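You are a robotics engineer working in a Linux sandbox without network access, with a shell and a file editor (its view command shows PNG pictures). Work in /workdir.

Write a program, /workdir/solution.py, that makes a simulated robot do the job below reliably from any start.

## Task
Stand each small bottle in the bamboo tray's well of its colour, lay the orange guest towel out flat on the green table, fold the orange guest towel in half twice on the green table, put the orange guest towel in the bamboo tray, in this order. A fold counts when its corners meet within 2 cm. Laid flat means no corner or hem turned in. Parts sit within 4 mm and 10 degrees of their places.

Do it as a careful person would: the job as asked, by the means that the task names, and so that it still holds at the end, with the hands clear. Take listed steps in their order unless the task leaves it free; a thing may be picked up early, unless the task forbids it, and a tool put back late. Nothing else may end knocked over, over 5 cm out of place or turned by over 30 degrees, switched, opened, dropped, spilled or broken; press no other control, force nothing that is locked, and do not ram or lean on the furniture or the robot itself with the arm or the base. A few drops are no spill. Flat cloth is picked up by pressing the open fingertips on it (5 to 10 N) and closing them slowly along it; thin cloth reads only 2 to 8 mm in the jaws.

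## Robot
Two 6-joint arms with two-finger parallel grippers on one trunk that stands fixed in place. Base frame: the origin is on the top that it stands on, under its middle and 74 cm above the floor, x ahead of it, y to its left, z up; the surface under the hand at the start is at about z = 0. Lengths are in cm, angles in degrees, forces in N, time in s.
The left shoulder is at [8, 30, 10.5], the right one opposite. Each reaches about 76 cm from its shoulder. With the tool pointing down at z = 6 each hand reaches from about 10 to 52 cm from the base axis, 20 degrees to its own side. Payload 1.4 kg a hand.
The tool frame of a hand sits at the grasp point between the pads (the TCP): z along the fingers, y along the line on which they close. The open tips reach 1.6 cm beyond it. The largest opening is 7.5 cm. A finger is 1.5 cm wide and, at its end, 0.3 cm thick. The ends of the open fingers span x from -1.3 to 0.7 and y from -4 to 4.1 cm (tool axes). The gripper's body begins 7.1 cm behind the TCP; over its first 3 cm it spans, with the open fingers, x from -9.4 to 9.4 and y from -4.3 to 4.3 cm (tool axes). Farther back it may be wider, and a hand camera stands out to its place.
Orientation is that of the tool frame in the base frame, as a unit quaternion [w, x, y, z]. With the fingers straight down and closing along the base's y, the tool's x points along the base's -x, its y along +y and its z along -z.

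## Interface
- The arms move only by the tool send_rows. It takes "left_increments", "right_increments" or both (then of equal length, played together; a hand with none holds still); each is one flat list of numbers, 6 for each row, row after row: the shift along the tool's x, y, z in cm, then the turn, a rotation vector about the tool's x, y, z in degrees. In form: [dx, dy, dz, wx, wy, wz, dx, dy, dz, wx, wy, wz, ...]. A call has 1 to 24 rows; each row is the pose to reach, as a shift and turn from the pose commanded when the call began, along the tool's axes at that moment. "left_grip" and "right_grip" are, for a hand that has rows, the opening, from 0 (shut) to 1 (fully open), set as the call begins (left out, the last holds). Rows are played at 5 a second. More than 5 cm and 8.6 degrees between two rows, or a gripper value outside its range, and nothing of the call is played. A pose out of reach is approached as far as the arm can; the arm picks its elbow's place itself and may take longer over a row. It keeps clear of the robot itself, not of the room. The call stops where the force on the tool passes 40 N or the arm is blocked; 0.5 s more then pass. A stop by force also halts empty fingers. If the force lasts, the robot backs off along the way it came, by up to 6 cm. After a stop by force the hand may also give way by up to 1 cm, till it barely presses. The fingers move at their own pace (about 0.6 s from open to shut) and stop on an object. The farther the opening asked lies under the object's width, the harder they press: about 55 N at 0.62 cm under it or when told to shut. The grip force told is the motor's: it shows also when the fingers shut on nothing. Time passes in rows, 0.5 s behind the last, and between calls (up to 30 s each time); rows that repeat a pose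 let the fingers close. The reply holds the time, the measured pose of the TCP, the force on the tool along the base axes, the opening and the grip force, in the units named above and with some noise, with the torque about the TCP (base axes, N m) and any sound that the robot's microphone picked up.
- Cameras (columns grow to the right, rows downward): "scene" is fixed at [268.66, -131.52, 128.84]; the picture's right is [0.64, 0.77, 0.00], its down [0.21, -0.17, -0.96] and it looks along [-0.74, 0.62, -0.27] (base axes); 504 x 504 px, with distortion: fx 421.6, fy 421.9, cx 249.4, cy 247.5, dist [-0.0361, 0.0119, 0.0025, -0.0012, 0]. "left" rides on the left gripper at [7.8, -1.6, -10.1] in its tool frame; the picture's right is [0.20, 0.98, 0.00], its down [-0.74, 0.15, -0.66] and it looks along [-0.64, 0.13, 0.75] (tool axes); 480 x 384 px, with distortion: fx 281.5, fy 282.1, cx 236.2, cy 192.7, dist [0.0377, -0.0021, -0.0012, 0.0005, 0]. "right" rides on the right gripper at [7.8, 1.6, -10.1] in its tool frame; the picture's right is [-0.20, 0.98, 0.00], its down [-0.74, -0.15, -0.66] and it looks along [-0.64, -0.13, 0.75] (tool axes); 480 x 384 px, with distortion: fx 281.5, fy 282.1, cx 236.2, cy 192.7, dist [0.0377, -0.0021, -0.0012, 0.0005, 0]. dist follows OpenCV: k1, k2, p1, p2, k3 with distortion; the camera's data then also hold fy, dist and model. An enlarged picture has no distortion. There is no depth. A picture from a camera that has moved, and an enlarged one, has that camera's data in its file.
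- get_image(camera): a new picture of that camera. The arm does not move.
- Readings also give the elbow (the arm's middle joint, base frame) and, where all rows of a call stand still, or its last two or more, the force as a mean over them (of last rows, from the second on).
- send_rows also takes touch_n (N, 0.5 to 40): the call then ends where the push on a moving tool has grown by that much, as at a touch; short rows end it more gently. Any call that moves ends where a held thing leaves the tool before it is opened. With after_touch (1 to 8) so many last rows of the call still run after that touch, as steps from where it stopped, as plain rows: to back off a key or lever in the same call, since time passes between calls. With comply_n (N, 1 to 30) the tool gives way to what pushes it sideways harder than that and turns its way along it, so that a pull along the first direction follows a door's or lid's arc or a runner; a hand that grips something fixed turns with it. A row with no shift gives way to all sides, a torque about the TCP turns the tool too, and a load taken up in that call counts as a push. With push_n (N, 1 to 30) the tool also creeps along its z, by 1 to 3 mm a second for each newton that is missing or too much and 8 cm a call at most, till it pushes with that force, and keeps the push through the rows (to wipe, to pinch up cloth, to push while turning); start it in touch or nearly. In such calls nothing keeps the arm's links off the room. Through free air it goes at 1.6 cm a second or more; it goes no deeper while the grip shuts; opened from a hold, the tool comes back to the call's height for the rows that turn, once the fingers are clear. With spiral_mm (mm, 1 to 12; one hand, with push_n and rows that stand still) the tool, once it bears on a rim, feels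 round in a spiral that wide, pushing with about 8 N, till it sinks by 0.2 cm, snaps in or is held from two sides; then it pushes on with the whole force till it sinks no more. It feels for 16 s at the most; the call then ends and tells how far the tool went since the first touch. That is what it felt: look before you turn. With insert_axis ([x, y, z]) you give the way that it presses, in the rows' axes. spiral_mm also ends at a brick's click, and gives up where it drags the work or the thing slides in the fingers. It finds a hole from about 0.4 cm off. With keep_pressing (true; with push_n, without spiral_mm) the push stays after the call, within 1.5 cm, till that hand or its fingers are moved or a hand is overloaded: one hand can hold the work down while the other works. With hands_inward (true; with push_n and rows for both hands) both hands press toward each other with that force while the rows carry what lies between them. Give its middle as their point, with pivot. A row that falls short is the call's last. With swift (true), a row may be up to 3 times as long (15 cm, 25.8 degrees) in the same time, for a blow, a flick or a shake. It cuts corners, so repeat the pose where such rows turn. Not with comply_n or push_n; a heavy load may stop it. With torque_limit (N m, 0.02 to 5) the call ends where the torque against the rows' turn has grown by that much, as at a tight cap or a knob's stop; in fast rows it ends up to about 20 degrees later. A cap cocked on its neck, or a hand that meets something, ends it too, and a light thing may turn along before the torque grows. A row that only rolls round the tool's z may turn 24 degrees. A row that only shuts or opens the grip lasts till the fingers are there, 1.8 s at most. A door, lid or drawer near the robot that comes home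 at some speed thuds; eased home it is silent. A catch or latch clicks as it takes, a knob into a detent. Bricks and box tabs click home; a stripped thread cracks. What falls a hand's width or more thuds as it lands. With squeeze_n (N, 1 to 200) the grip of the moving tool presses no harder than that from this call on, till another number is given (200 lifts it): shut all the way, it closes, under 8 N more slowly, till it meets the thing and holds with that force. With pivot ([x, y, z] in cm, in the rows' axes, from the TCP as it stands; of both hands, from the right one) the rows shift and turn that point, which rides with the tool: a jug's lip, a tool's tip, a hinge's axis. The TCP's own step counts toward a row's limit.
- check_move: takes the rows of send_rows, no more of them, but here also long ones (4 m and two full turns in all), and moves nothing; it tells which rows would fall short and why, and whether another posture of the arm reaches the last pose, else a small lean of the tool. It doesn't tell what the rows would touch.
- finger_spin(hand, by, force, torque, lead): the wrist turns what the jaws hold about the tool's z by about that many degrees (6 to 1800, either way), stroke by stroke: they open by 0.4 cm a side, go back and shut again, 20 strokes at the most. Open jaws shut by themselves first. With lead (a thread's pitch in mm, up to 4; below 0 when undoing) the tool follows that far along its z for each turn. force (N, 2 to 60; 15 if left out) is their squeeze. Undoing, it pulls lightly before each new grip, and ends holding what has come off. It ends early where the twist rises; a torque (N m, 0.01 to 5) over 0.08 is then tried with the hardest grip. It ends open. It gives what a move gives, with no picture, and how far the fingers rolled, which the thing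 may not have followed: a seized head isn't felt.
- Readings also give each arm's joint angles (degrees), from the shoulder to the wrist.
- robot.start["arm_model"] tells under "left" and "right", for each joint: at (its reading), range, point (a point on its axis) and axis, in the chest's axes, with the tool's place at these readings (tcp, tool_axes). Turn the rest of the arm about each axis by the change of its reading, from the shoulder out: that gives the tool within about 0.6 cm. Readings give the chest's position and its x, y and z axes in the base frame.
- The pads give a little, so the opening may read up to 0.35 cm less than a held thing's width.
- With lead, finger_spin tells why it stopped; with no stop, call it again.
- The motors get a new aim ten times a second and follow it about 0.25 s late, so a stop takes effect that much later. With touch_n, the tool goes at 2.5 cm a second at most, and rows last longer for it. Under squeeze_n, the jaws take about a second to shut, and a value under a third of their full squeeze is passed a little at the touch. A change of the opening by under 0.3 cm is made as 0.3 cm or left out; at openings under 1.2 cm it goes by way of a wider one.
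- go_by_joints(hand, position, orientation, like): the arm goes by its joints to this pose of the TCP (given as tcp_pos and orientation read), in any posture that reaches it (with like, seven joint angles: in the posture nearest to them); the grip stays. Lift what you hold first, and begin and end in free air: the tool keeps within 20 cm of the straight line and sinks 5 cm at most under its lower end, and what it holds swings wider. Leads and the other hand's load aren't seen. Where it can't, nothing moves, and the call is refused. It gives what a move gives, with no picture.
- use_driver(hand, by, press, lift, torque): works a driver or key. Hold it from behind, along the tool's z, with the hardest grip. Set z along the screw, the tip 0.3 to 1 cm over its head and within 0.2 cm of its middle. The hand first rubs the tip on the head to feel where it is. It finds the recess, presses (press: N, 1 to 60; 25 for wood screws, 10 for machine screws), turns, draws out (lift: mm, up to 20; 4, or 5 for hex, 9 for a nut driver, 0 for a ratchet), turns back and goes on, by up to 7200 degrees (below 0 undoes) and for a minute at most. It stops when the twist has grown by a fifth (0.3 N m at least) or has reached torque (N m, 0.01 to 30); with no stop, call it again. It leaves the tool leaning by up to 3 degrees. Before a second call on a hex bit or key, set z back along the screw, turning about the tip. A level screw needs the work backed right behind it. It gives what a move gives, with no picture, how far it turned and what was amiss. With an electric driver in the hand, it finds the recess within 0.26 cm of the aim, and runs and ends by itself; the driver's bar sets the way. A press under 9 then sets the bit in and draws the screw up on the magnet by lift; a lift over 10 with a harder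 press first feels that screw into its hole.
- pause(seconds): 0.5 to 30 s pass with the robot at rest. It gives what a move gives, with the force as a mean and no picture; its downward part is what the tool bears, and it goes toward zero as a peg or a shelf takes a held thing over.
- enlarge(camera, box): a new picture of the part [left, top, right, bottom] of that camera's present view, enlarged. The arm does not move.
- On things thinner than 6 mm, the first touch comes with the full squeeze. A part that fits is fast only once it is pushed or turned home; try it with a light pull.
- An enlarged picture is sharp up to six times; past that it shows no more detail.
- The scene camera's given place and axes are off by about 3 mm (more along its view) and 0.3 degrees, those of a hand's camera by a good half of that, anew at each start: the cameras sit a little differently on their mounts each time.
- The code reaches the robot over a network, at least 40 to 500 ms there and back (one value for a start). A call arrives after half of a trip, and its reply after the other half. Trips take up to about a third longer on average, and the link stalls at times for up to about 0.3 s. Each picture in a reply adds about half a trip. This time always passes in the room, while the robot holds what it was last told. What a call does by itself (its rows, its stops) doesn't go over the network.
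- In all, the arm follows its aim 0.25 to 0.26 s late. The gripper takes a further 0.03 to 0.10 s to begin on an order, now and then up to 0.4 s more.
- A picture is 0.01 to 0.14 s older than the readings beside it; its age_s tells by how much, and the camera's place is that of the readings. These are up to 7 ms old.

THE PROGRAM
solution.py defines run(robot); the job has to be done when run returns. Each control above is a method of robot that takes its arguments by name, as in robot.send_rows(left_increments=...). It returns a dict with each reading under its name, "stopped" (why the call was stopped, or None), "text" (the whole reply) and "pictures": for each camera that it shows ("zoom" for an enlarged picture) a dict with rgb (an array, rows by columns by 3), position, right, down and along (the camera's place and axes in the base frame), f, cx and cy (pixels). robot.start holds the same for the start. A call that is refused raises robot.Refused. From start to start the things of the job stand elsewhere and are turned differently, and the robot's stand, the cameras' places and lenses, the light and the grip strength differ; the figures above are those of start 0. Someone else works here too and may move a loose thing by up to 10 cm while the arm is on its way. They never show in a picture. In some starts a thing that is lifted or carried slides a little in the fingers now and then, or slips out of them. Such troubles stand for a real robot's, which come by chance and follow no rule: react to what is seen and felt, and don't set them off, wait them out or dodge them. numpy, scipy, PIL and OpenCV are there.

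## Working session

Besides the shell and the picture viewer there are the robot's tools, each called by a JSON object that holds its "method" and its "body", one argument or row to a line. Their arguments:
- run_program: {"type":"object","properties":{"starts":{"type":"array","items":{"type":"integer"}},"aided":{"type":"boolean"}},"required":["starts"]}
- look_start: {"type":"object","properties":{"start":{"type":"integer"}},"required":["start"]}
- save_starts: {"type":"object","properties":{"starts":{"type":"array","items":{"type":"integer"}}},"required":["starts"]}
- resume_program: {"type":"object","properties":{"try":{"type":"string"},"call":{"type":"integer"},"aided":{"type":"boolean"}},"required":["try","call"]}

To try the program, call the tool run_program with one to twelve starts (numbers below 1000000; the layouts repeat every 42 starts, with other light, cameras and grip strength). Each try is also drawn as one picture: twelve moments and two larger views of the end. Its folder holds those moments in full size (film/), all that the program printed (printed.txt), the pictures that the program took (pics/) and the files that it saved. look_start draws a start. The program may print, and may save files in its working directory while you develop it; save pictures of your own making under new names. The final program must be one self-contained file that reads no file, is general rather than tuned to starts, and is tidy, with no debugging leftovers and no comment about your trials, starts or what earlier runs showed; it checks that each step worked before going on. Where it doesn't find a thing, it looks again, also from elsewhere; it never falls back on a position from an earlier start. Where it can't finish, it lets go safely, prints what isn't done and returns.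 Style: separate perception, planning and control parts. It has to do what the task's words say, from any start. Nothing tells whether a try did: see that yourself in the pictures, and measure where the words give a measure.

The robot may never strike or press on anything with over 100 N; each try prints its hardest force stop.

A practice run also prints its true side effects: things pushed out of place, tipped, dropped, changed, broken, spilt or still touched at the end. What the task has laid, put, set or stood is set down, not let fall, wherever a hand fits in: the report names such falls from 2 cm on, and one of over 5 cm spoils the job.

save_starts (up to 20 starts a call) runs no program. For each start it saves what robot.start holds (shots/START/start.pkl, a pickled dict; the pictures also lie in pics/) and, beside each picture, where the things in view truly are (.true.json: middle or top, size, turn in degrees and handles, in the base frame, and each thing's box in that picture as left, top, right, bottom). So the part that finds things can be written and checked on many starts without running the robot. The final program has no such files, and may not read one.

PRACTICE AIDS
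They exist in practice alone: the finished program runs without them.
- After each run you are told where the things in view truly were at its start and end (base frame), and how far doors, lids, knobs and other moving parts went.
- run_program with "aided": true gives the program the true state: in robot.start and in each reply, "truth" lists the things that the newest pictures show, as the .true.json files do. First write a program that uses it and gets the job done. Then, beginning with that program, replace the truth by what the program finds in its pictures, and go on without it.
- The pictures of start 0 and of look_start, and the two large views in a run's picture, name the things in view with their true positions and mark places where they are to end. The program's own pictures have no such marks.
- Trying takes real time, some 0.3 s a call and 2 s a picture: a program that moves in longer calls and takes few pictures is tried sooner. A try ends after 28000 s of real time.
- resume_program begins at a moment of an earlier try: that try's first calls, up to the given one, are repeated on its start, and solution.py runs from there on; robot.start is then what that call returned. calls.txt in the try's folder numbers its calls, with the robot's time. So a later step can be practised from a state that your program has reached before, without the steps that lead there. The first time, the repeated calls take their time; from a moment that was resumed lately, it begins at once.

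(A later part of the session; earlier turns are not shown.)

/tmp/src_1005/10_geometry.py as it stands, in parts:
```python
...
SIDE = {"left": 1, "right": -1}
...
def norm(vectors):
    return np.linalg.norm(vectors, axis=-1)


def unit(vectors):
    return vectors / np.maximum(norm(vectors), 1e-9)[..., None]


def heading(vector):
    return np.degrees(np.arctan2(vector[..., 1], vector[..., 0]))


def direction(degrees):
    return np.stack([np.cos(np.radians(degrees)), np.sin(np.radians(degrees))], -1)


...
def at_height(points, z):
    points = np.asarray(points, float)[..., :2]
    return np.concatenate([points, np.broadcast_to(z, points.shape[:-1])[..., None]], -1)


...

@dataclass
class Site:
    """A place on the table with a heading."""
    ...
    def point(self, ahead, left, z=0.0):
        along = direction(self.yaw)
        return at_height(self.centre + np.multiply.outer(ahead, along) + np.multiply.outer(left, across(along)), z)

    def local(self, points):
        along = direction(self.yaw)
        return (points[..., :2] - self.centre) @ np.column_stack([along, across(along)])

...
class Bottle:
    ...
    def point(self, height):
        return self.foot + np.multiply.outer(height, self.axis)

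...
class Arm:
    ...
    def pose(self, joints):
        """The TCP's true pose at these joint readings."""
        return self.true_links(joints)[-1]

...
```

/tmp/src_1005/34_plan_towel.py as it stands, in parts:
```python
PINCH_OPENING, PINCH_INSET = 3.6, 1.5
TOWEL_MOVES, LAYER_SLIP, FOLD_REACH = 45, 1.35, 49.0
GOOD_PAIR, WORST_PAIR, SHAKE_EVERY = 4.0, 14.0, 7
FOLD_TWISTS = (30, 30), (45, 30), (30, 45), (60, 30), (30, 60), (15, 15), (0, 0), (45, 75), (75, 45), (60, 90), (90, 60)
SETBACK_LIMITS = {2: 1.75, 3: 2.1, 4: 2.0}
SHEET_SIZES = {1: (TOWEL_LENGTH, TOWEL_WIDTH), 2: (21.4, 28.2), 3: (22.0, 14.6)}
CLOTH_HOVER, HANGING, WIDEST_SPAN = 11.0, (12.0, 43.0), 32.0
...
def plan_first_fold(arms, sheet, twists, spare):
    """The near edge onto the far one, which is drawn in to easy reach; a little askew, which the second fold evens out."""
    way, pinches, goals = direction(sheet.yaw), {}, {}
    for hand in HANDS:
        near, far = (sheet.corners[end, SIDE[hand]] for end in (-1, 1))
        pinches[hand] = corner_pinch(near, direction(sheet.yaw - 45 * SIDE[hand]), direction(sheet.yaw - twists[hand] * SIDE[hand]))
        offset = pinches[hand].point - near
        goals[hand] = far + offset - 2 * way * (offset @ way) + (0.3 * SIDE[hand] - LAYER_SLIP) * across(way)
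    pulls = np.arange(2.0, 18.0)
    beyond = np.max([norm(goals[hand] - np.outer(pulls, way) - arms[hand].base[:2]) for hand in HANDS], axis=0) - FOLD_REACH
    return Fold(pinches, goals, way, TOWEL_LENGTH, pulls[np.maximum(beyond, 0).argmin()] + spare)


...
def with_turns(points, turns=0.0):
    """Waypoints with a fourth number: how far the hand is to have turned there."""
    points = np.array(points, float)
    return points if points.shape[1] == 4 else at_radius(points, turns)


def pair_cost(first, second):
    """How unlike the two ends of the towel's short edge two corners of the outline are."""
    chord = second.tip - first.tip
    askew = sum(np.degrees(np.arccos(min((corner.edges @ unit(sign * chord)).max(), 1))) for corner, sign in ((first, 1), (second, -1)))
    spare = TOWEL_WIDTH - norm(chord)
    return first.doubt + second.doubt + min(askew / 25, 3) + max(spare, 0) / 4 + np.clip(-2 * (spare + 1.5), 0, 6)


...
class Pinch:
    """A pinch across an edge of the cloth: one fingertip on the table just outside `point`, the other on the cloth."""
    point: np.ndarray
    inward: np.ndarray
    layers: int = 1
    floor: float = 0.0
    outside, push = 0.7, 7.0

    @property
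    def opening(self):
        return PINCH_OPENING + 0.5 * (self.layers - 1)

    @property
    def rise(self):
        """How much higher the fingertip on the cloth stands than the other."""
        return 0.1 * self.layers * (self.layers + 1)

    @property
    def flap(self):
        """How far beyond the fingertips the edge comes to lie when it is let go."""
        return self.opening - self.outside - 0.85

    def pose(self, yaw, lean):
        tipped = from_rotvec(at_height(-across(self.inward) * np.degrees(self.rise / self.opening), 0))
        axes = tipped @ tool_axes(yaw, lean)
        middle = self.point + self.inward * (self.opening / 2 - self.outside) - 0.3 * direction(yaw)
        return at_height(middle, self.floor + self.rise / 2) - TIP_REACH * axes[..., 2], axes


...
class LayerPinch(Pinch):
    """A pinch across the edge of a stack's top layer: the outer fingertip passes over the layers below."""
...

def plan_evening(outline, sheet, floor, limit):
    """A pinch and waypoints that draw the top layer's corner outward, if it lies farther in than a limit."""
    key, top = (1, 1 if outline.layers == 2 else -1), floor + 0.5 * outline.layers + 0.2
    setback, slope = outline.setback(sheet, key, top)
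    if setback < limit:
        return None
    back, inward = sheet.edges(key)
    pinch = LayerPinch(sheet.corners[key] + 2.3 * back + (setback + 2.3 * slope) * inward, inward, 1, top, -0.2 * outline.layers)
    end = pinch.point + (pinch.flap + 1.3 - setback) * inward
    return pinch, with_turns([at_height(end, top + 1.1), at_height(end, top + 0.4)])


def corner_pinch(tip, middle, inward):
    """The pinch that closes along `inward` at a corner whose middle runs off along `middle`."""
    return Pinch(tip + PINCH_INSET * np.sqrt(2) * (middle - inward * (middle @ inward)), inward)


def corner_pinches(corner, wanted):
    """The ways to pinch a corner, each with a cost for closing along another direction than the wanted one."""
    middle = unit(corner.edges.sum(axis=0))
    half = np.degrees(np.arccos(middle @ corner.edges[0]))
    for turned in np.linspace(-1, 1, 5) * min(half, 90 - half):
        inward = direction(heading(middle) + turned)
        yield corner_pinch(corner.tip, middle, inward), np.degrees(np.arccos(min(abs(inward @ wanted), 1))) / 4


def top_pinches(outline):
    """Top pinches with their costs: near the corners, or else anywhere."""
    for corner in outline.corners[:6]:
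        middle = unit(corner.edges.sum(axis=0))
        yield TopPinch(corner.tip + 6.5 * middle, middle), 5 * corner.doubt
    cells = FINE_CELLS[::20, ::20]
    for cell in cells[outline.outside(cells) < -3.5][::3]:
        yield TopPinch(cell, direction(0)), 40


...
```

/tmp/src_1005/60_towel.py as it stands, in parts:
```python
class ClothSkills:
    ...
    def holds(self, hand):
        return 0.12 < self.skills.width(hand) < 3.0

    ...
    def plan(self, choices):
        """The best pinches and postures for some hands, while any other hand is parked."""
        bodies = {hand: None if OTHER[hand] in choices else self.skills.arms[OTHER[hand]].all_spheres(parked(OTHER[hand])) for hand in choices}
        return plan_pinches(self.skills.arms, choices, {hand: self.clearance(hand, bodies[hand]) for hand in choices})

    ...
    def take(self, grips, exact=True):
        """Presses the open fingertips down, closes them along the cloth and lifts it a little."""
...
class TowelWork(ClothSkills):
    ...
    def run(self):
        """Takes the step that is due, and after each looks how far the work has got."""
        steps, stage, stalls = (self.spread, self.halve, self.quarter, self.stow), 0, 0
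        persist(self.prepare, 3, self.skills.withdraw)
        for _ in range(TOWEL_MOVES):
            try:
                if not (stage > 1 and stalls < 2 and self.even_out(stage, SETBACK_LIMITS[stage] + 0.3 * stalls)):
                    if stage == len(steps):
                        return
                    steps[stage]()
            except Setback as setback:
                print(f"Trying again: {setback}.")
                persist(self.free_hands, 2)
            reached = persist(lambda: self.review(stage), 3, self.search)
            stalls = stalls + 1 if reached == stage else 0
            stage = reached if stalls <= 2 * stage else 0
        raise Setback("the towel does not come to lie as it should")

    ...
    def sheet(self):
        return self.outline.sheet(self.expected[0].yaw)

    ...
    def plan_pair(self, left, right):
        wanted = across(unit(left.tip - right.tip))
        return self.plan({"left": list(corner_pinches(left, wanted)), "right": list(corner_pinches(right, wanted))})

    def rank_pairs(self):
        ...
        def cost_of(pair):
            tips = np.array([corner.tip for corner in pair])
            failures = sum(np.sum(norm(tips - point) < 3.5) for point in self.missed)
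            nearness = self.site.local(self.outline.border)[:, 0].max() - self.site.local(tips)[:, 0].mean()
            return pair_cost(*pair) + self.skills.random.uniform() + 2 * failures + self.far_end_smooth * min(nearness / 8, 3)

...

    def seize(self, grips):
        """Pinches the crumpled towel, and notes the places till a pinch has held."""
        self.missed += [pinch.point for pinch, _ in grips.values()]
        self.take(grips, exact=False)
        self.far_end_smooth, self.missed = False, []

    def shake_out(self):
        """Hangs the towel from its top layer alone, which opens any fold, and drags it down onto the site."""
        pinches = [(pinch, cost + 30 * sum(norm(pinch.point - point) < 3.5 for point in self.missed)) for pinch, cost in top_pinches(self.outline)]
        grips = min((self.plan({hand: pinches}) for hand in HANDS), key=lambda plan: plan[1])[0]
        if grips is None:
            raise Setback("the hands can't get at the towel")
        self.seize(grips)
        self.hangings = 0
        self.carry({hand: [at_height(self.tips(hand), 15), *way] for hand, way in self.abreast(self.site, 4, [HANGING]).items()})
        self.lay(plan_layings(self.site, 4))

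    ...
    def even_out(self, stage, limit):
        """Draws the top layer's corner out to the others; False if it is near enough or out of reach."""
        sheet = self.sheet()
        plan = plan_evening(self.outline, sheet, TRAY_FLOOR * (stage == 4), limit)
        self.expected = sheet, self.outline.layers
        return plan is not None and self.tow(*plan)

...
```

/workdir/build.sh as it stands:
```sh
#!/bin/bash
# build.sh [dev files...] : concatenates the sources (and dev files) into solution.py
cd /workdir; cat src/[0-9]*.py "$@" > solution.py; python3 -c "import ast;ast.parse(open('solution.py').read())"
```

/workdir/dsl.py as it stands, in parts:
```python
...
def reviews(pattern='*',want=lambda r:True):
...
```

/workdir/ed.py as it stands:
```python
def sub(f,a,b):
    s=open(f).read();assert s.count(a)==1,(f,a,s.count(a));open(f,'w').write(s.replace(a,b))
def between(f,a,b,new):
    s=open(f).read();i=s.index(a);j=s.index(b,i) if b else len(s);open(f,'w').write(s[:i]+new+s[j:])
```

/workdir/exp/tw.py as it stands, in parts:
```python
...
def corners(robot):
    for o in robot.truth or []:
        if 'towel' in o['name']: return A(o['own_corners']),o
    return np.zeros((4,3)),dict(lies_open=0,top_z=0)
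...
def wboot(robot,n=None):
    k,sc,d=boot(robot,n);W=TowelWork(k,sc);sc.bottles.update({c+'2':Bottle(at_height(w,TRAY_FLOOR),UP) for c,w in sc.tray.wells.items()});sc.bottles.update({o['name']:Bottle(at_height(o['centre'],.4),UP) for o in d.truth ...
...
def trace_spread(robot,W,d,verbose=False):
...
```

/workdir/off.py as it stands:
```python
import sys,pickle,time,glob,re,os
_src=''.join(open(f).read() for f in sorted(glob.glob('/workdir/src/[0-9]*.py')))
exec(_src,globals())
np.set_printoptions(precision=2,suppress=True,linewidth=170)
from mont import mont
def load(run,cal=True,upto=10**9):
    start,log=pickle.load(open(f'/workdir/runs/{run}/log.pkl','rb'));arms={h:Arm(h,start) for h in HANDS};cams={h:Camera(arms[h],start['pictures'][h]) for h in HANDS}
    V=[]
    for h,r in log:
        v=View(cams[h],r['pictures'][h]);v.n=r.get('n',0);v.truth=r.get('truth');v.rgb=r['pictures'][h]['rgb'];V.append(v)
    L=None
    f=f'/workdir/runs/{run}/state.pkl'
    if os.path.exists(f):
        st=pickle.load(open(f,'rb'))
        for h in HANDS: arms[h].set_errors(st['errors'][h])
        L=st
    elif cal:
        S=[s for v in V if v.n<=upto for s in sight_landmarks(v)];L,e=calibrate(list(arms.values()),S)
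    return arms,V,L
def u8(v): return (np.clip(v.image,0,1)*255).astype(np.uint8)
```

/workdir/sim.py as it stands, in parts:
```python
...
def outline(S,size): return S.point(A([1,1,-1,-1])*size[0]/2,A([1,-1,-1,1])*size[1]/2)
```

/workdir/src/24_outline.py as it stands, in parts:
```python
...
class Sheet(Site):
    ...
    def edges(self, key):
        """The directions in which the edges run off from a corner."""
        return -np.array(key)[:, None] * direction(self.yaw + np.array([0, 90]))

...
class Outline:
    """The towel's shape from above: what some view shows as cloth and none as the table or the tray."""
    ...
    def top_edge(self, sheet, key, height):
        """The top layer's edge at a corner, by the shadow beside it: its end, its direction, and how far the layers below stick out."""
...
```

```bash
cd /workdir && export OMP_NUM_THREADS=1 && cat t76.py t77.py; python3 t77.py | tail -50; grep -n "def tool_axes" -A8 src/10_geometry.py
```

```text
"""edge pinches: geometry at the press and the outcome"""
from off import *
A=np.array
out=[]
for run in sorted(glob.glob('runs/05[345]_*')+glob.glob('runs/06[45]_*')):
    if not os.path.exists(run+'/trace.pkl'): continue
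    start,log=pickle.load(open(run+'/log.pkl','rb'));st=pickle.load(open(run+'/state.pkl','rb'));T=pickle.load(open(run+'/trace.pkl','rb'))
    arms={h:Arm(h,start) for h in HANDS}
    for h in HANDS: arms[h].set_errors(st['errors'][h])
    tr={}
    for h,v in log:
        o=[o for o in v['truth'] or [] if 'towel' in o['name']]
        if o: tr[v['n']]=o[0]
    del log
    for i,(n,name,k,r) in enumerate(T[:-3]):
        if k.get('push_n')==7 and 'insert_axis' in k and 'left_increments' in k and 'right_increments' in k and T[i+1][2].get('left_grip')==0 and T[i+1][2].get('right_grip')==0:
            o=tr[max(m for m in tr if m<=n)];C=A(o['own_corners'])
            for h in HANDS:
                q=arms[h].read_joints(*tool_reading(r,h));p,R=arms[h].pose(q);w=r[h+'_width'];tip=p+1.6*R[:,2]
                F=A([tip+s*R[:,1]*w/2-0.3*R[:,0] for s in (1,-1)]);j=norm(C[:,:2]-tip[:2]).argmin();mid=A(o['centre'][:2]);F=F[np.argsort(-norm(F[:,:2]-mid))] if norm(C[j,:2]-tip[:2])>3.5 else F[np.argsort(norm(F[:,:2]-C[j,:2]))]
                u=unit(F[1,:2]-F[0,:2]);rel=C[j,:2]-F[0,:2]
                p2=arms[h].pose(arms[h].read_joints(*tool_reading(T[i+1][3],h)))[0];p0=arms[h].pose(arms[h].read_joints(*tool_reading(T[i-1][3],h)))[0]
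                out.append(dict(run=run[5:],n=n,h=h,c=j,along=rel@u,side=rel@across(u),cz=C[j,2],zo=F[0,2],zi=F[1,2],lean=np.degrees(np.arccos(-R[2,2])),reach=norm(tip[:2]-arms[h].base[:2]),Fz=(r.get(h+'_mean force') or r[h+'_wrist_force'])[2],w=T[i+2][3][h+'_width'],w1=T[i+1][3][h+'_width'],open=o['lies_open'],drop=p0[2]-p[2],dz=p2[2]-p[2],u=heading(u),tip=tip,stop=r['stopped']))
pickle.dump(out,open('pinches.pkl','wb'))
import pickle,numpy as np
P=[p for p in pickle.load(open('pinches.pkl','rb')) if np.hypot(p['along'],p['side'])<3 and p['open']>.55 and not p['run'].startswith('053_start11')]
for l0,l1 in ((0,12),(12,22),(22,50)):
    for s0,s1 in ((0,.5),(.5,.95),(.95,1.4),(1.4,3)):
        G=[p for p in P if l0<=p['lean']<l1 and s0<=abs(p['side'])<s1];w=np.array([p['w'] for p in G])
        if G: print(f'lean {l0}-{l1} side {s0}-{s1} n {len(G)} miss {(w<.12).sum()} weak {((w>=.12)&(w<.225)).sum()} w {np.median(w):.2f} along {np.median([p["along"] for p in G]):.1f}')
for p in sorted(P,key=lambda p:p['w']):
    if p['lean']>=20 and p['w']<.235: print('%s n%d %s c%d al %.1f sd %.1f cz %.1f | zo %.2f lean %.0f reach %.0f u %.0f w %.2f'%tuple(p[k] if k!='h' else p[k][0] for k in 'run n h c along side cz zo lean reach u w'.split()))
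lean 0-12 side 0-0.5 n 46 miss 0 weak 3 w 0.25 along 0.9
lean 0-12 side 0.5-0.95 n 43 miss 0 weak 2 w 0.25 along 0.9
lean 0-12 side 0.95-1.4 n 44 miss 1 weak 2 w 0.26 along 0.7
lean 0-12 side 1.4-3 n 48 miss 0 weak 0 w 0.27 along 0.6
lean 12-22 side 0-0.5 n 17 miss 2 weak 2 w 0.23 along 1.1
lean 12-22 side 0.5-0.95 n 13 miss 1 weak 0 w 0.25 along 1.0
lean 12-22 side 0.95-1.4 n 18 miss 0 weak 2 w 0.24 along 0.8
lean 12-22 side 1.4-3 n 16 miss 1 weak 1 w 0.28 along 0.6
lean 22-50 side 0-0.5 n 17 miss 2 weak 3 w 0.24 along 0.5
lean 22-50 side 0.5-0.95 n 23 miss 3 weak 4 w 0.23 along 0.4
lean 22-50 side 0.95-1.4 n 16 miss 1 weak 5 w 0.26 along 0.4
lean 22-50 side 1.4-3 n 13 miss 0 weak 1 w 0.26 along 0.8
053_start22 n514 l c2 al 0.6 sd -1.2 cz 1.2 | zo 0.57 lean 29 reach 57 u 47 w 0.00
053_start28 n562 l c2 al 0.6 sd -0.9 cz -0.3 | zo 0.21 lean 29 reach 53 u -164 w 0.00
054_start74 n490 l c0 al 0.6 sd -0.4 cz 0.7 | zo 0.47 lean 34 reach 59 u -128 w 0.00
065_start67 n482 l c2 al 0.6 sd -0.4 cz 0.3 | zo 0.15 lean 28 reach 53 u -161 w 0.00
065_start80 n536 r c0 al 0.3 sd 0.7 cz 0.5 | zo -0.01 lean 24 reach 52 u 157 w 0.00
065_start80 n570 r c0 al 0.4 sd 0.8 cz 0.3 | zo 0.05 lean 28 reach 53 u 160 w 0.00
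053_start7 n390 l c2 al 0.8 sd -0.1 cz 0.3 | zo 0.27 lean 29 reach 56 u -140 w 0.16
053_start16 n396 l c2 al 0.3 sd -1.0 cz 0.3 | zo -0.06 lean 25 reach 52 u -152 w 0.17
064_start52 n104 r c1 al 0.2 sd -0.0 cz 0.3 | zo -0.04 lean 33 reach 56 u 150 w 0.18
065_start80 n823 r c2 al 0.5 sd 0.5 cz 0.5 | zo 0.11 lean 37 reach 60 u 152 w 0.18
054_start47 n525 l c3 al 1.3 sd 1.0 cz 2.6 | zo 0.87 lean 28 reach 24 u -24 w 0.20
055_start74 n199 l c0 al 0.4 sd -0.7 cz 0.6 | zo 0.53 lean 38 reach 61 u -123 w 0.21
053_start39 n476 r c0 al 1.0 sd 1.8 cz 0.3 | zo 0.09 lean 37 reach 58 u 165 w 0.22
054_start55 n434 l c3 al 1.0 sd -1.3 cz 1.1 | zo 0.28 lean 28 reach 52 u 176 w 0.22
055_start52 n178 l c2 al 0.8 sd -0.6 cz 1.1 | zo 0.13 lean 29 reach 54 u -158 w 0.22
055_start55 n149 l c3 al 0.8 sd -1.2 cz 1.0 | zo 0.16 lean 20 reach 51 u -173 w 0.22
055_start55 n296 r c0 al 0.3 sd 0.9 cz 0.3 | zo -0.17 lean 25 reach 51 u 160 w 0.22
064_start55 n119 l c2 al 0.9 sd -1.2 cz 0.3 | zo 0.21 lean 29 reach 56 u -149 w 0.22
065_start66 n390 l c2 al 0.2 sd -0.7 cz 0.3 | zo 0.20 lean 33 reach 55 u -160 w 0.22
065_start78 n468 l c2 al 0.4 sd -1.3 cz 0.3 | zo 0.32 lean 37 reach 57 u -159 w 0.22
053_start16 n396 r c1 al 0.6 sd 0.7 cz 0.3 | zo -0.08 lean 37 reach 58 u 161 w 0.23
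053_start22 n514 r c1 al 0.1 sd 0.3 cz 0.3 | zo -0.20 lean 29 reach 53 u 143 w 0.23
053_start7 n390 r c1 al 0.1 sd 0.7 cz 0.3 | zo -0.24 lean 25 reach 51 u 161 w 0.23
054_start74 n441 l c1 al 0.9 sd 1.5 cz 0.3 | zo 0.71 lean 37 reach 52 u 7 w 0.23
055_start70 n175 l c3 al 0.7 sd 1.4 cz 0.9 | zo 0.75 lean 24 reach 20 u -24 w 0.23
055_start74 n315 l c1 al 0.4 sd -1.5 cz 0.4 | zo 0.36 lean 29 reach 56 u -143 w 0.23
065_start67 n394 r c1 al 0.4 sd 0.9 cz 0.3 | zo -0.03 lean 33 reach 58 u 150 w 0.23
065_start72 n476 l c2 al 0.9 sd -1.3 cz 0.4 | zo 0.09 lean 20 reach 49 u -169 w 0.23
065_start75 n445 l c2 al 0.7 sd -0.9 cz 0.7 | zo 0.27 lean 28 reach 53 u -164 w 0.23
065_start77 n453 r c1 al 1.4 sd 0.9 cz 0.3 | zo 0.06 lean 28 reach 51 u 162 w 0.23
065_start83 n391 r c1 al 0.5 sd 0.3 cz 0.3 | zo -0.26 lean 28 reach 57 u 143 w 0.23
116:def tool_axes(yaw, lean=0.0):
117-    """Tool orientation with level jaws; the camera looks, and the fingers lean, toward yaw."""
118-    return turn(2, yaw) @ turn(1, -np.asarray(lean, float)) @ FINGERS_DOWN
119-
120-
121-def tool_reading(readings, hand):
122-    w, x, y, z = readings[hand + "_orientation"]
123-    return np.array(readings[hand + "_tcp_pos"], float), Rotation.from_quat([x, y, z, w]).as_matrix()
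124-
```

```bash
cd /workdir && export OMP_NUM_THREADS=1 && python3 - <<'EOF'
from ed import *
P='src/34_plan_towel.py';T='src/60_towel.py'
between(P,'def plan_evening(','def top_pinches(outline):','''def plan_evening(outline, sheet, floor, limit):
    """A pinch and waypoints that draw the top layer outward, if those below stick out by more than a limit.

    The halved towel's top layer slides freely. That of the quartered one is pulled till its fold is tight.
    """
    key, top = (1, 1 if outline.layers == 2 else -1), floor + 0.5 * outline.layers + 0.2
    end, along, gap = outline.top_edge(sheet, key, top)
    if gap < limit:
        return None
    back, inward = sheet.edges(key)
    run, pull = (2.5, gap - 0.7) if outline.layers == 2 else (8.0, 3.2)
    pinch = LayerPinch(end + run * along, inward, 1, top, -0.2 * outline.layers)
    goal = pinch.point + (pinch.flap + 0.6 - pull) * inward + 0.35 * back
    return pinch, with_turns([at_height(goal, top + 1.1), at_height(goal, top + 0.4)])


def beside_corner(tip, middle, inward):
    """Where a pinch that closes along `inward` takes a corner whose middle runs off along `middle`."""
    return tip + PINCH_INSET * np.sqrt(2) * (middle - inward * (middle @ inward))


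def corner_pinches(corner, wanted, depth):
    """The ways to pinch a corner at some depth, each with a cost for closing along another direction than the wanted one."""
    middle = unit(corner.edges.sum(axis=0))
    half = np.degrees(np.arccos(middle @ corner.edges[0]))
    for turned in np.linspace(-1, 1, 5) * min(half, 90 - half):
        inward = direction(heading(middle) + turned)
        pinch = CornerPinch(beside_corner(corner.tip + depth * middle, middle, inward), inward)
        yield pinch, np.degrees(np.arccos(min(abs(inward @ wanted), 1))) / 4


''')
sub(P,'''        pinches[hand] = corner_pinch(near, direction(sheet.yaw - 45 * SIDE[hand]), direction(sheet.yaw - twists[hand] * SIDE[hand]))
''','''        inward = direction(sheet.yaw - twists[hand] * SIDE[hand])
        pinches[hand] = Pinch(beside_corner(near, direction(sheet.yaw - 45 * SIDE[hand]), inward), inward)
''')
sub(P,'(0.3 * SIDE[hand] - LAYER_SLIP)','(0.45 * SIDE[hand] - LAYER_SLIP)')
sub(P,'45, 1.35, 49.0','45, 1.5, 49.0')
sub(P,'SETBACK_LIMITS = {2: 1.75, 3: 2.1, 4: 2.0}\n','')
sub(P,'GOOD_PAIR, WORST_PAIR, SHAKE_EVERY = 4.0, 14.0, 7','GOOD_PAIR, WORST_PAIR, SHAKE_EVERY, LAYER_GAP = 4.0, 14.0, 7, 1.75')
sub(P,'    outside, push = 0.7, 7.0\n','    outside, push, heel = 0.7, 7.0, 0.0\n')
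sub(P,'''        middle = self.point + self.inward * (self.opening / 2 - self.outside) - 0.3 * direction(yaw)
''','''        sideways = self.heel * np.clip(lean / 20, -1, 1) - 0.3
        middle = self.point + self.inward * (self.opening / 2 - self.outside) + sideways[..., None] * direction(yaw)
''')
sub(P,'''@dataclass
class TopPinch(Pinch):''','''class CornerPinch(Pinch):
    """A pinch at a loose corner; where the hand leans, it aims with the fingertips' lower edge."""
    heel = 0.7


@dataclass
class TopPinch(Pinch):''')
sub(T,'''                if not (stage > 1 and stalls < 2 and self.even_out(stage, SETBACK_LIMITS[stage] + 0.3 * stalls)):''','''                if not (stage > 1 and stalls < min(stage, 3) and self.even_out(stage, LAYER_GAP + 0.15 * stalls)):''')
sub(T,'''        return self.plan({"left": list(corner_pinches(left, wanted)), "right": list(corner_pinches(right, wanted))})
''','''        return self.plan({hand: list(corner_pinches(corner, wanted, 0.8 * min(self.misses_at(corner.tip), 2)))
                          for hand, corner in (("left", left), ("right", right))})

    def misses_at(self, place):
        return sum(norm(place - point) < 3.5 for point in self.missed)
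''')
sub(T,'''            failures = sum(np.sum(norm(tips - point) < 3.5) for point in self.missed)
''','')
sub(T,'''pair_cost(*pair) + self.skills.random.uniform() + 2 * failures + self.far_end_smooth * min(nearness / 8, 3)''','''pair_cost(*pair) + self.skills.random.uniform() + 1.5 * sum(map(self.misses_at, tips)) + self.far_end_smooth * min(nearness / 8, 3)''')
between(T,'    def seize(self, grips):','    def shake_out(self):','''    def seize(self, grips):
        """Pinches the crumpled towel, and notes where that fails till a pinch has held."""
        try:
            self.take(grips, exact=False)
        except Setback:
            self.missed += [pinch.point for hand, (pinch, _) in grips.items() if not self.holds(hand)]
            raise
        self.far_end_smooth, self.missed = False, []

''')
sub(T,'30 * sum(norm(pinch.point - point) < 3.5 for point in self.missed))','30 * self.misses_at(pinch.point))')
EOF
grep -n "corner_pinch\b\|corner_pinch(\|setback(" src/*.py sim.py exp/pk.py exp/e35.py; cat exp/e20.py; grep -n "HANDS *=" src/10_geometry.py
```

```text
exp/pk.py:46:    left=corner_pinch(tip+0.5*way,direction(sheet.yaw-135),inward);left=Pinch(left.point-0.5*inward,inward,2)
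exp/pk.py:111:    W.expected=S,4;W.look(S.point(*rim_of(SHEET_SIZES[3]).T)[::4,:2],4);S=W.sheet();print(f' yaw {S.yaw:.0f} sb {W.outline.setback(S,(1,-1),top)[0]:.1f}',end='');state(robot,W,d,f'nip {ok}',S)
exp/e35.py:8:    def setback(*a):
TOWEL_MOVES=9
@guarded
def run(robot):
    k,sc,d,W=wboot(robot);trace_spread(robot,W,d)
    W.run();print('DONE')
22:HANDS = ("left", "right")
```

```bash
cd /workdir && export OMP_NUM_THREADS=1 && cat >> exp/tw.py <<'EOF'
def trace_gap():
    old=Outline.top_edge
    def top_edge(*a):
        r=old(*a);print('  gap %.1f'%r[2],end=' ');return r
    Outline.top_edge=top_edge
def peak():
    import resource;return resource.getrusage(resource.RUSAGE_SELF).ru_maxrss//1024
EOF
cat > exp/e20.py <<'EOF'
TOWEL_MOVES=16
@guarded
def run(robot):
    k,sc,d,W=wboot(robot);trace_spread(robot,W,d);trace_gap()
    try: W.run();print('DONE')
    finally: print('MB',peak())
EOF
timeout 500 python3 t40.py 'range(3,5)' | tail -5; cat > t83.py <<'EOF'
from dsl import *
for r in reviews('065_start7[26]',lambda r:r['was']>=0 and (r['now']>=2 or r['now']==0)):
    now=r['now'];o=Outline(r['V'],r['table'],{0:1,2:2}.get(now,4))
    if now==0:
        c=o.corners[0];print([ (p.point.round(1),round(k,1)) for p,k in corner_pinches(c,direction(0),.8)][:2],next(corner_pinches(c,direction(0),0))[0].pose(np.array([0,90.]),np.array([0,20.]))[0]);continue
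    S=o.sheet(heading(r['tray'].along) if now==4 else 25);p=plan_evening(o,S,.6*(now==4),1.0);print(now,p and (S.local(p[0].point),S.local(p[1]),p[1][:,2]))
EOF
python3 t83.py; ./build.sh exp/common.py exp/tw.py exp/e20.py
```

```text
3 [34.5  0. ] 0 [l-120/5 r120/9 >4/1] [40.  0.] 0 [l-90/8 >0] [33.  1.] 30 [l29/12 r31/22 >17/11] [36. -5.] 30 [l30/22 >0] [45. 35.] -5 9s
4 [32. -3.] -6 [l54/3 r114/5 >9/0] [37. -4.] -6 [l-96/8 >0] [32. -5.] 25 [l-155/9 r26/18 >18/18] [ 35. -11.] 25 [l25/22 >0] [36. 27.] -21 8s
[(array([17.4, -3.2]), np.float64(13.1)), (array([16.6, -3.4]), np.float64(7.4))] [[16.9  -3.88  1.7 ]
 [17.21 -4.03  1.63]]
[(array([ 50.4, -14.6]), np.float64(22.3)), (array([ 51.1, -14.8]), np.float64(16.8))] [[ 50.65 -14.11   1.7 ]
 [ 50.95 -14.25   1.57]]
2 (array([ 8.38, 13.69]), array([[ 8.03, 11.14],
       [ 8.03, 11.14]]), array([2.3, 1.6]))
2 (array([ 8.45, 13.24]), array([[ 8.1 , 10.79],
       [ 8.1 , 10.79]]), array([2.3, 1.6]))
3 (array([ 2.98, -5.55]), array([[ 2.63, -5.9 ],
       [ 2.63, -5.9 ]]), array([3.3, 2.6]))
4 (array([ 3.19, -5.21]), array([[ 2.84, -5.56],
       [ 2.84, -5.56]]), array([3.9, 3.2]))
4 (array([ 3.59, -5.4 ]), array([[ 3.24, -5.75],
       [ 3.24, -5.75]]), array([3.9, 3.2]))
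4 (array([ 3.83, -5.44]), array([[ 3.48, -5.79],
       [ 3.48, -5.79]]), array([3.9, 3.2]))
[(array([21.2, 13.3]), np.float64(15.8)), (array([20.4, 13.2]), np.float64(10.3))] [[20.62 12.65  1.7 ]
 [20.92 12.5   1.63]]
[(array([19.4,  7. ]), np.float64(5.5)), (array([18.9,  6.5]), np.float64(0.1))] [[19.32  6.35  1.7 ]
 [19.63  6.2   1.61]]
[(array([51. , 17.7]), np.float64(0.1)), (array([51.3, 18.5]), np.float64(5.6))] [[50.3  18.29  1.7 ]
 [50.6  18.14  1.6 ]]
2 None
2 None
3 (array([ 2.93, -5.13]), array([[ 2.58, -5.48],
       [ 2.58, -5.48]]), array([3.3, 2.6]))
4 (array([ 3.38, -5.83]), array([[ 3.03, -6.18],
       [ 3.03, -6.18]]), array([3.9, 3.2]))
```

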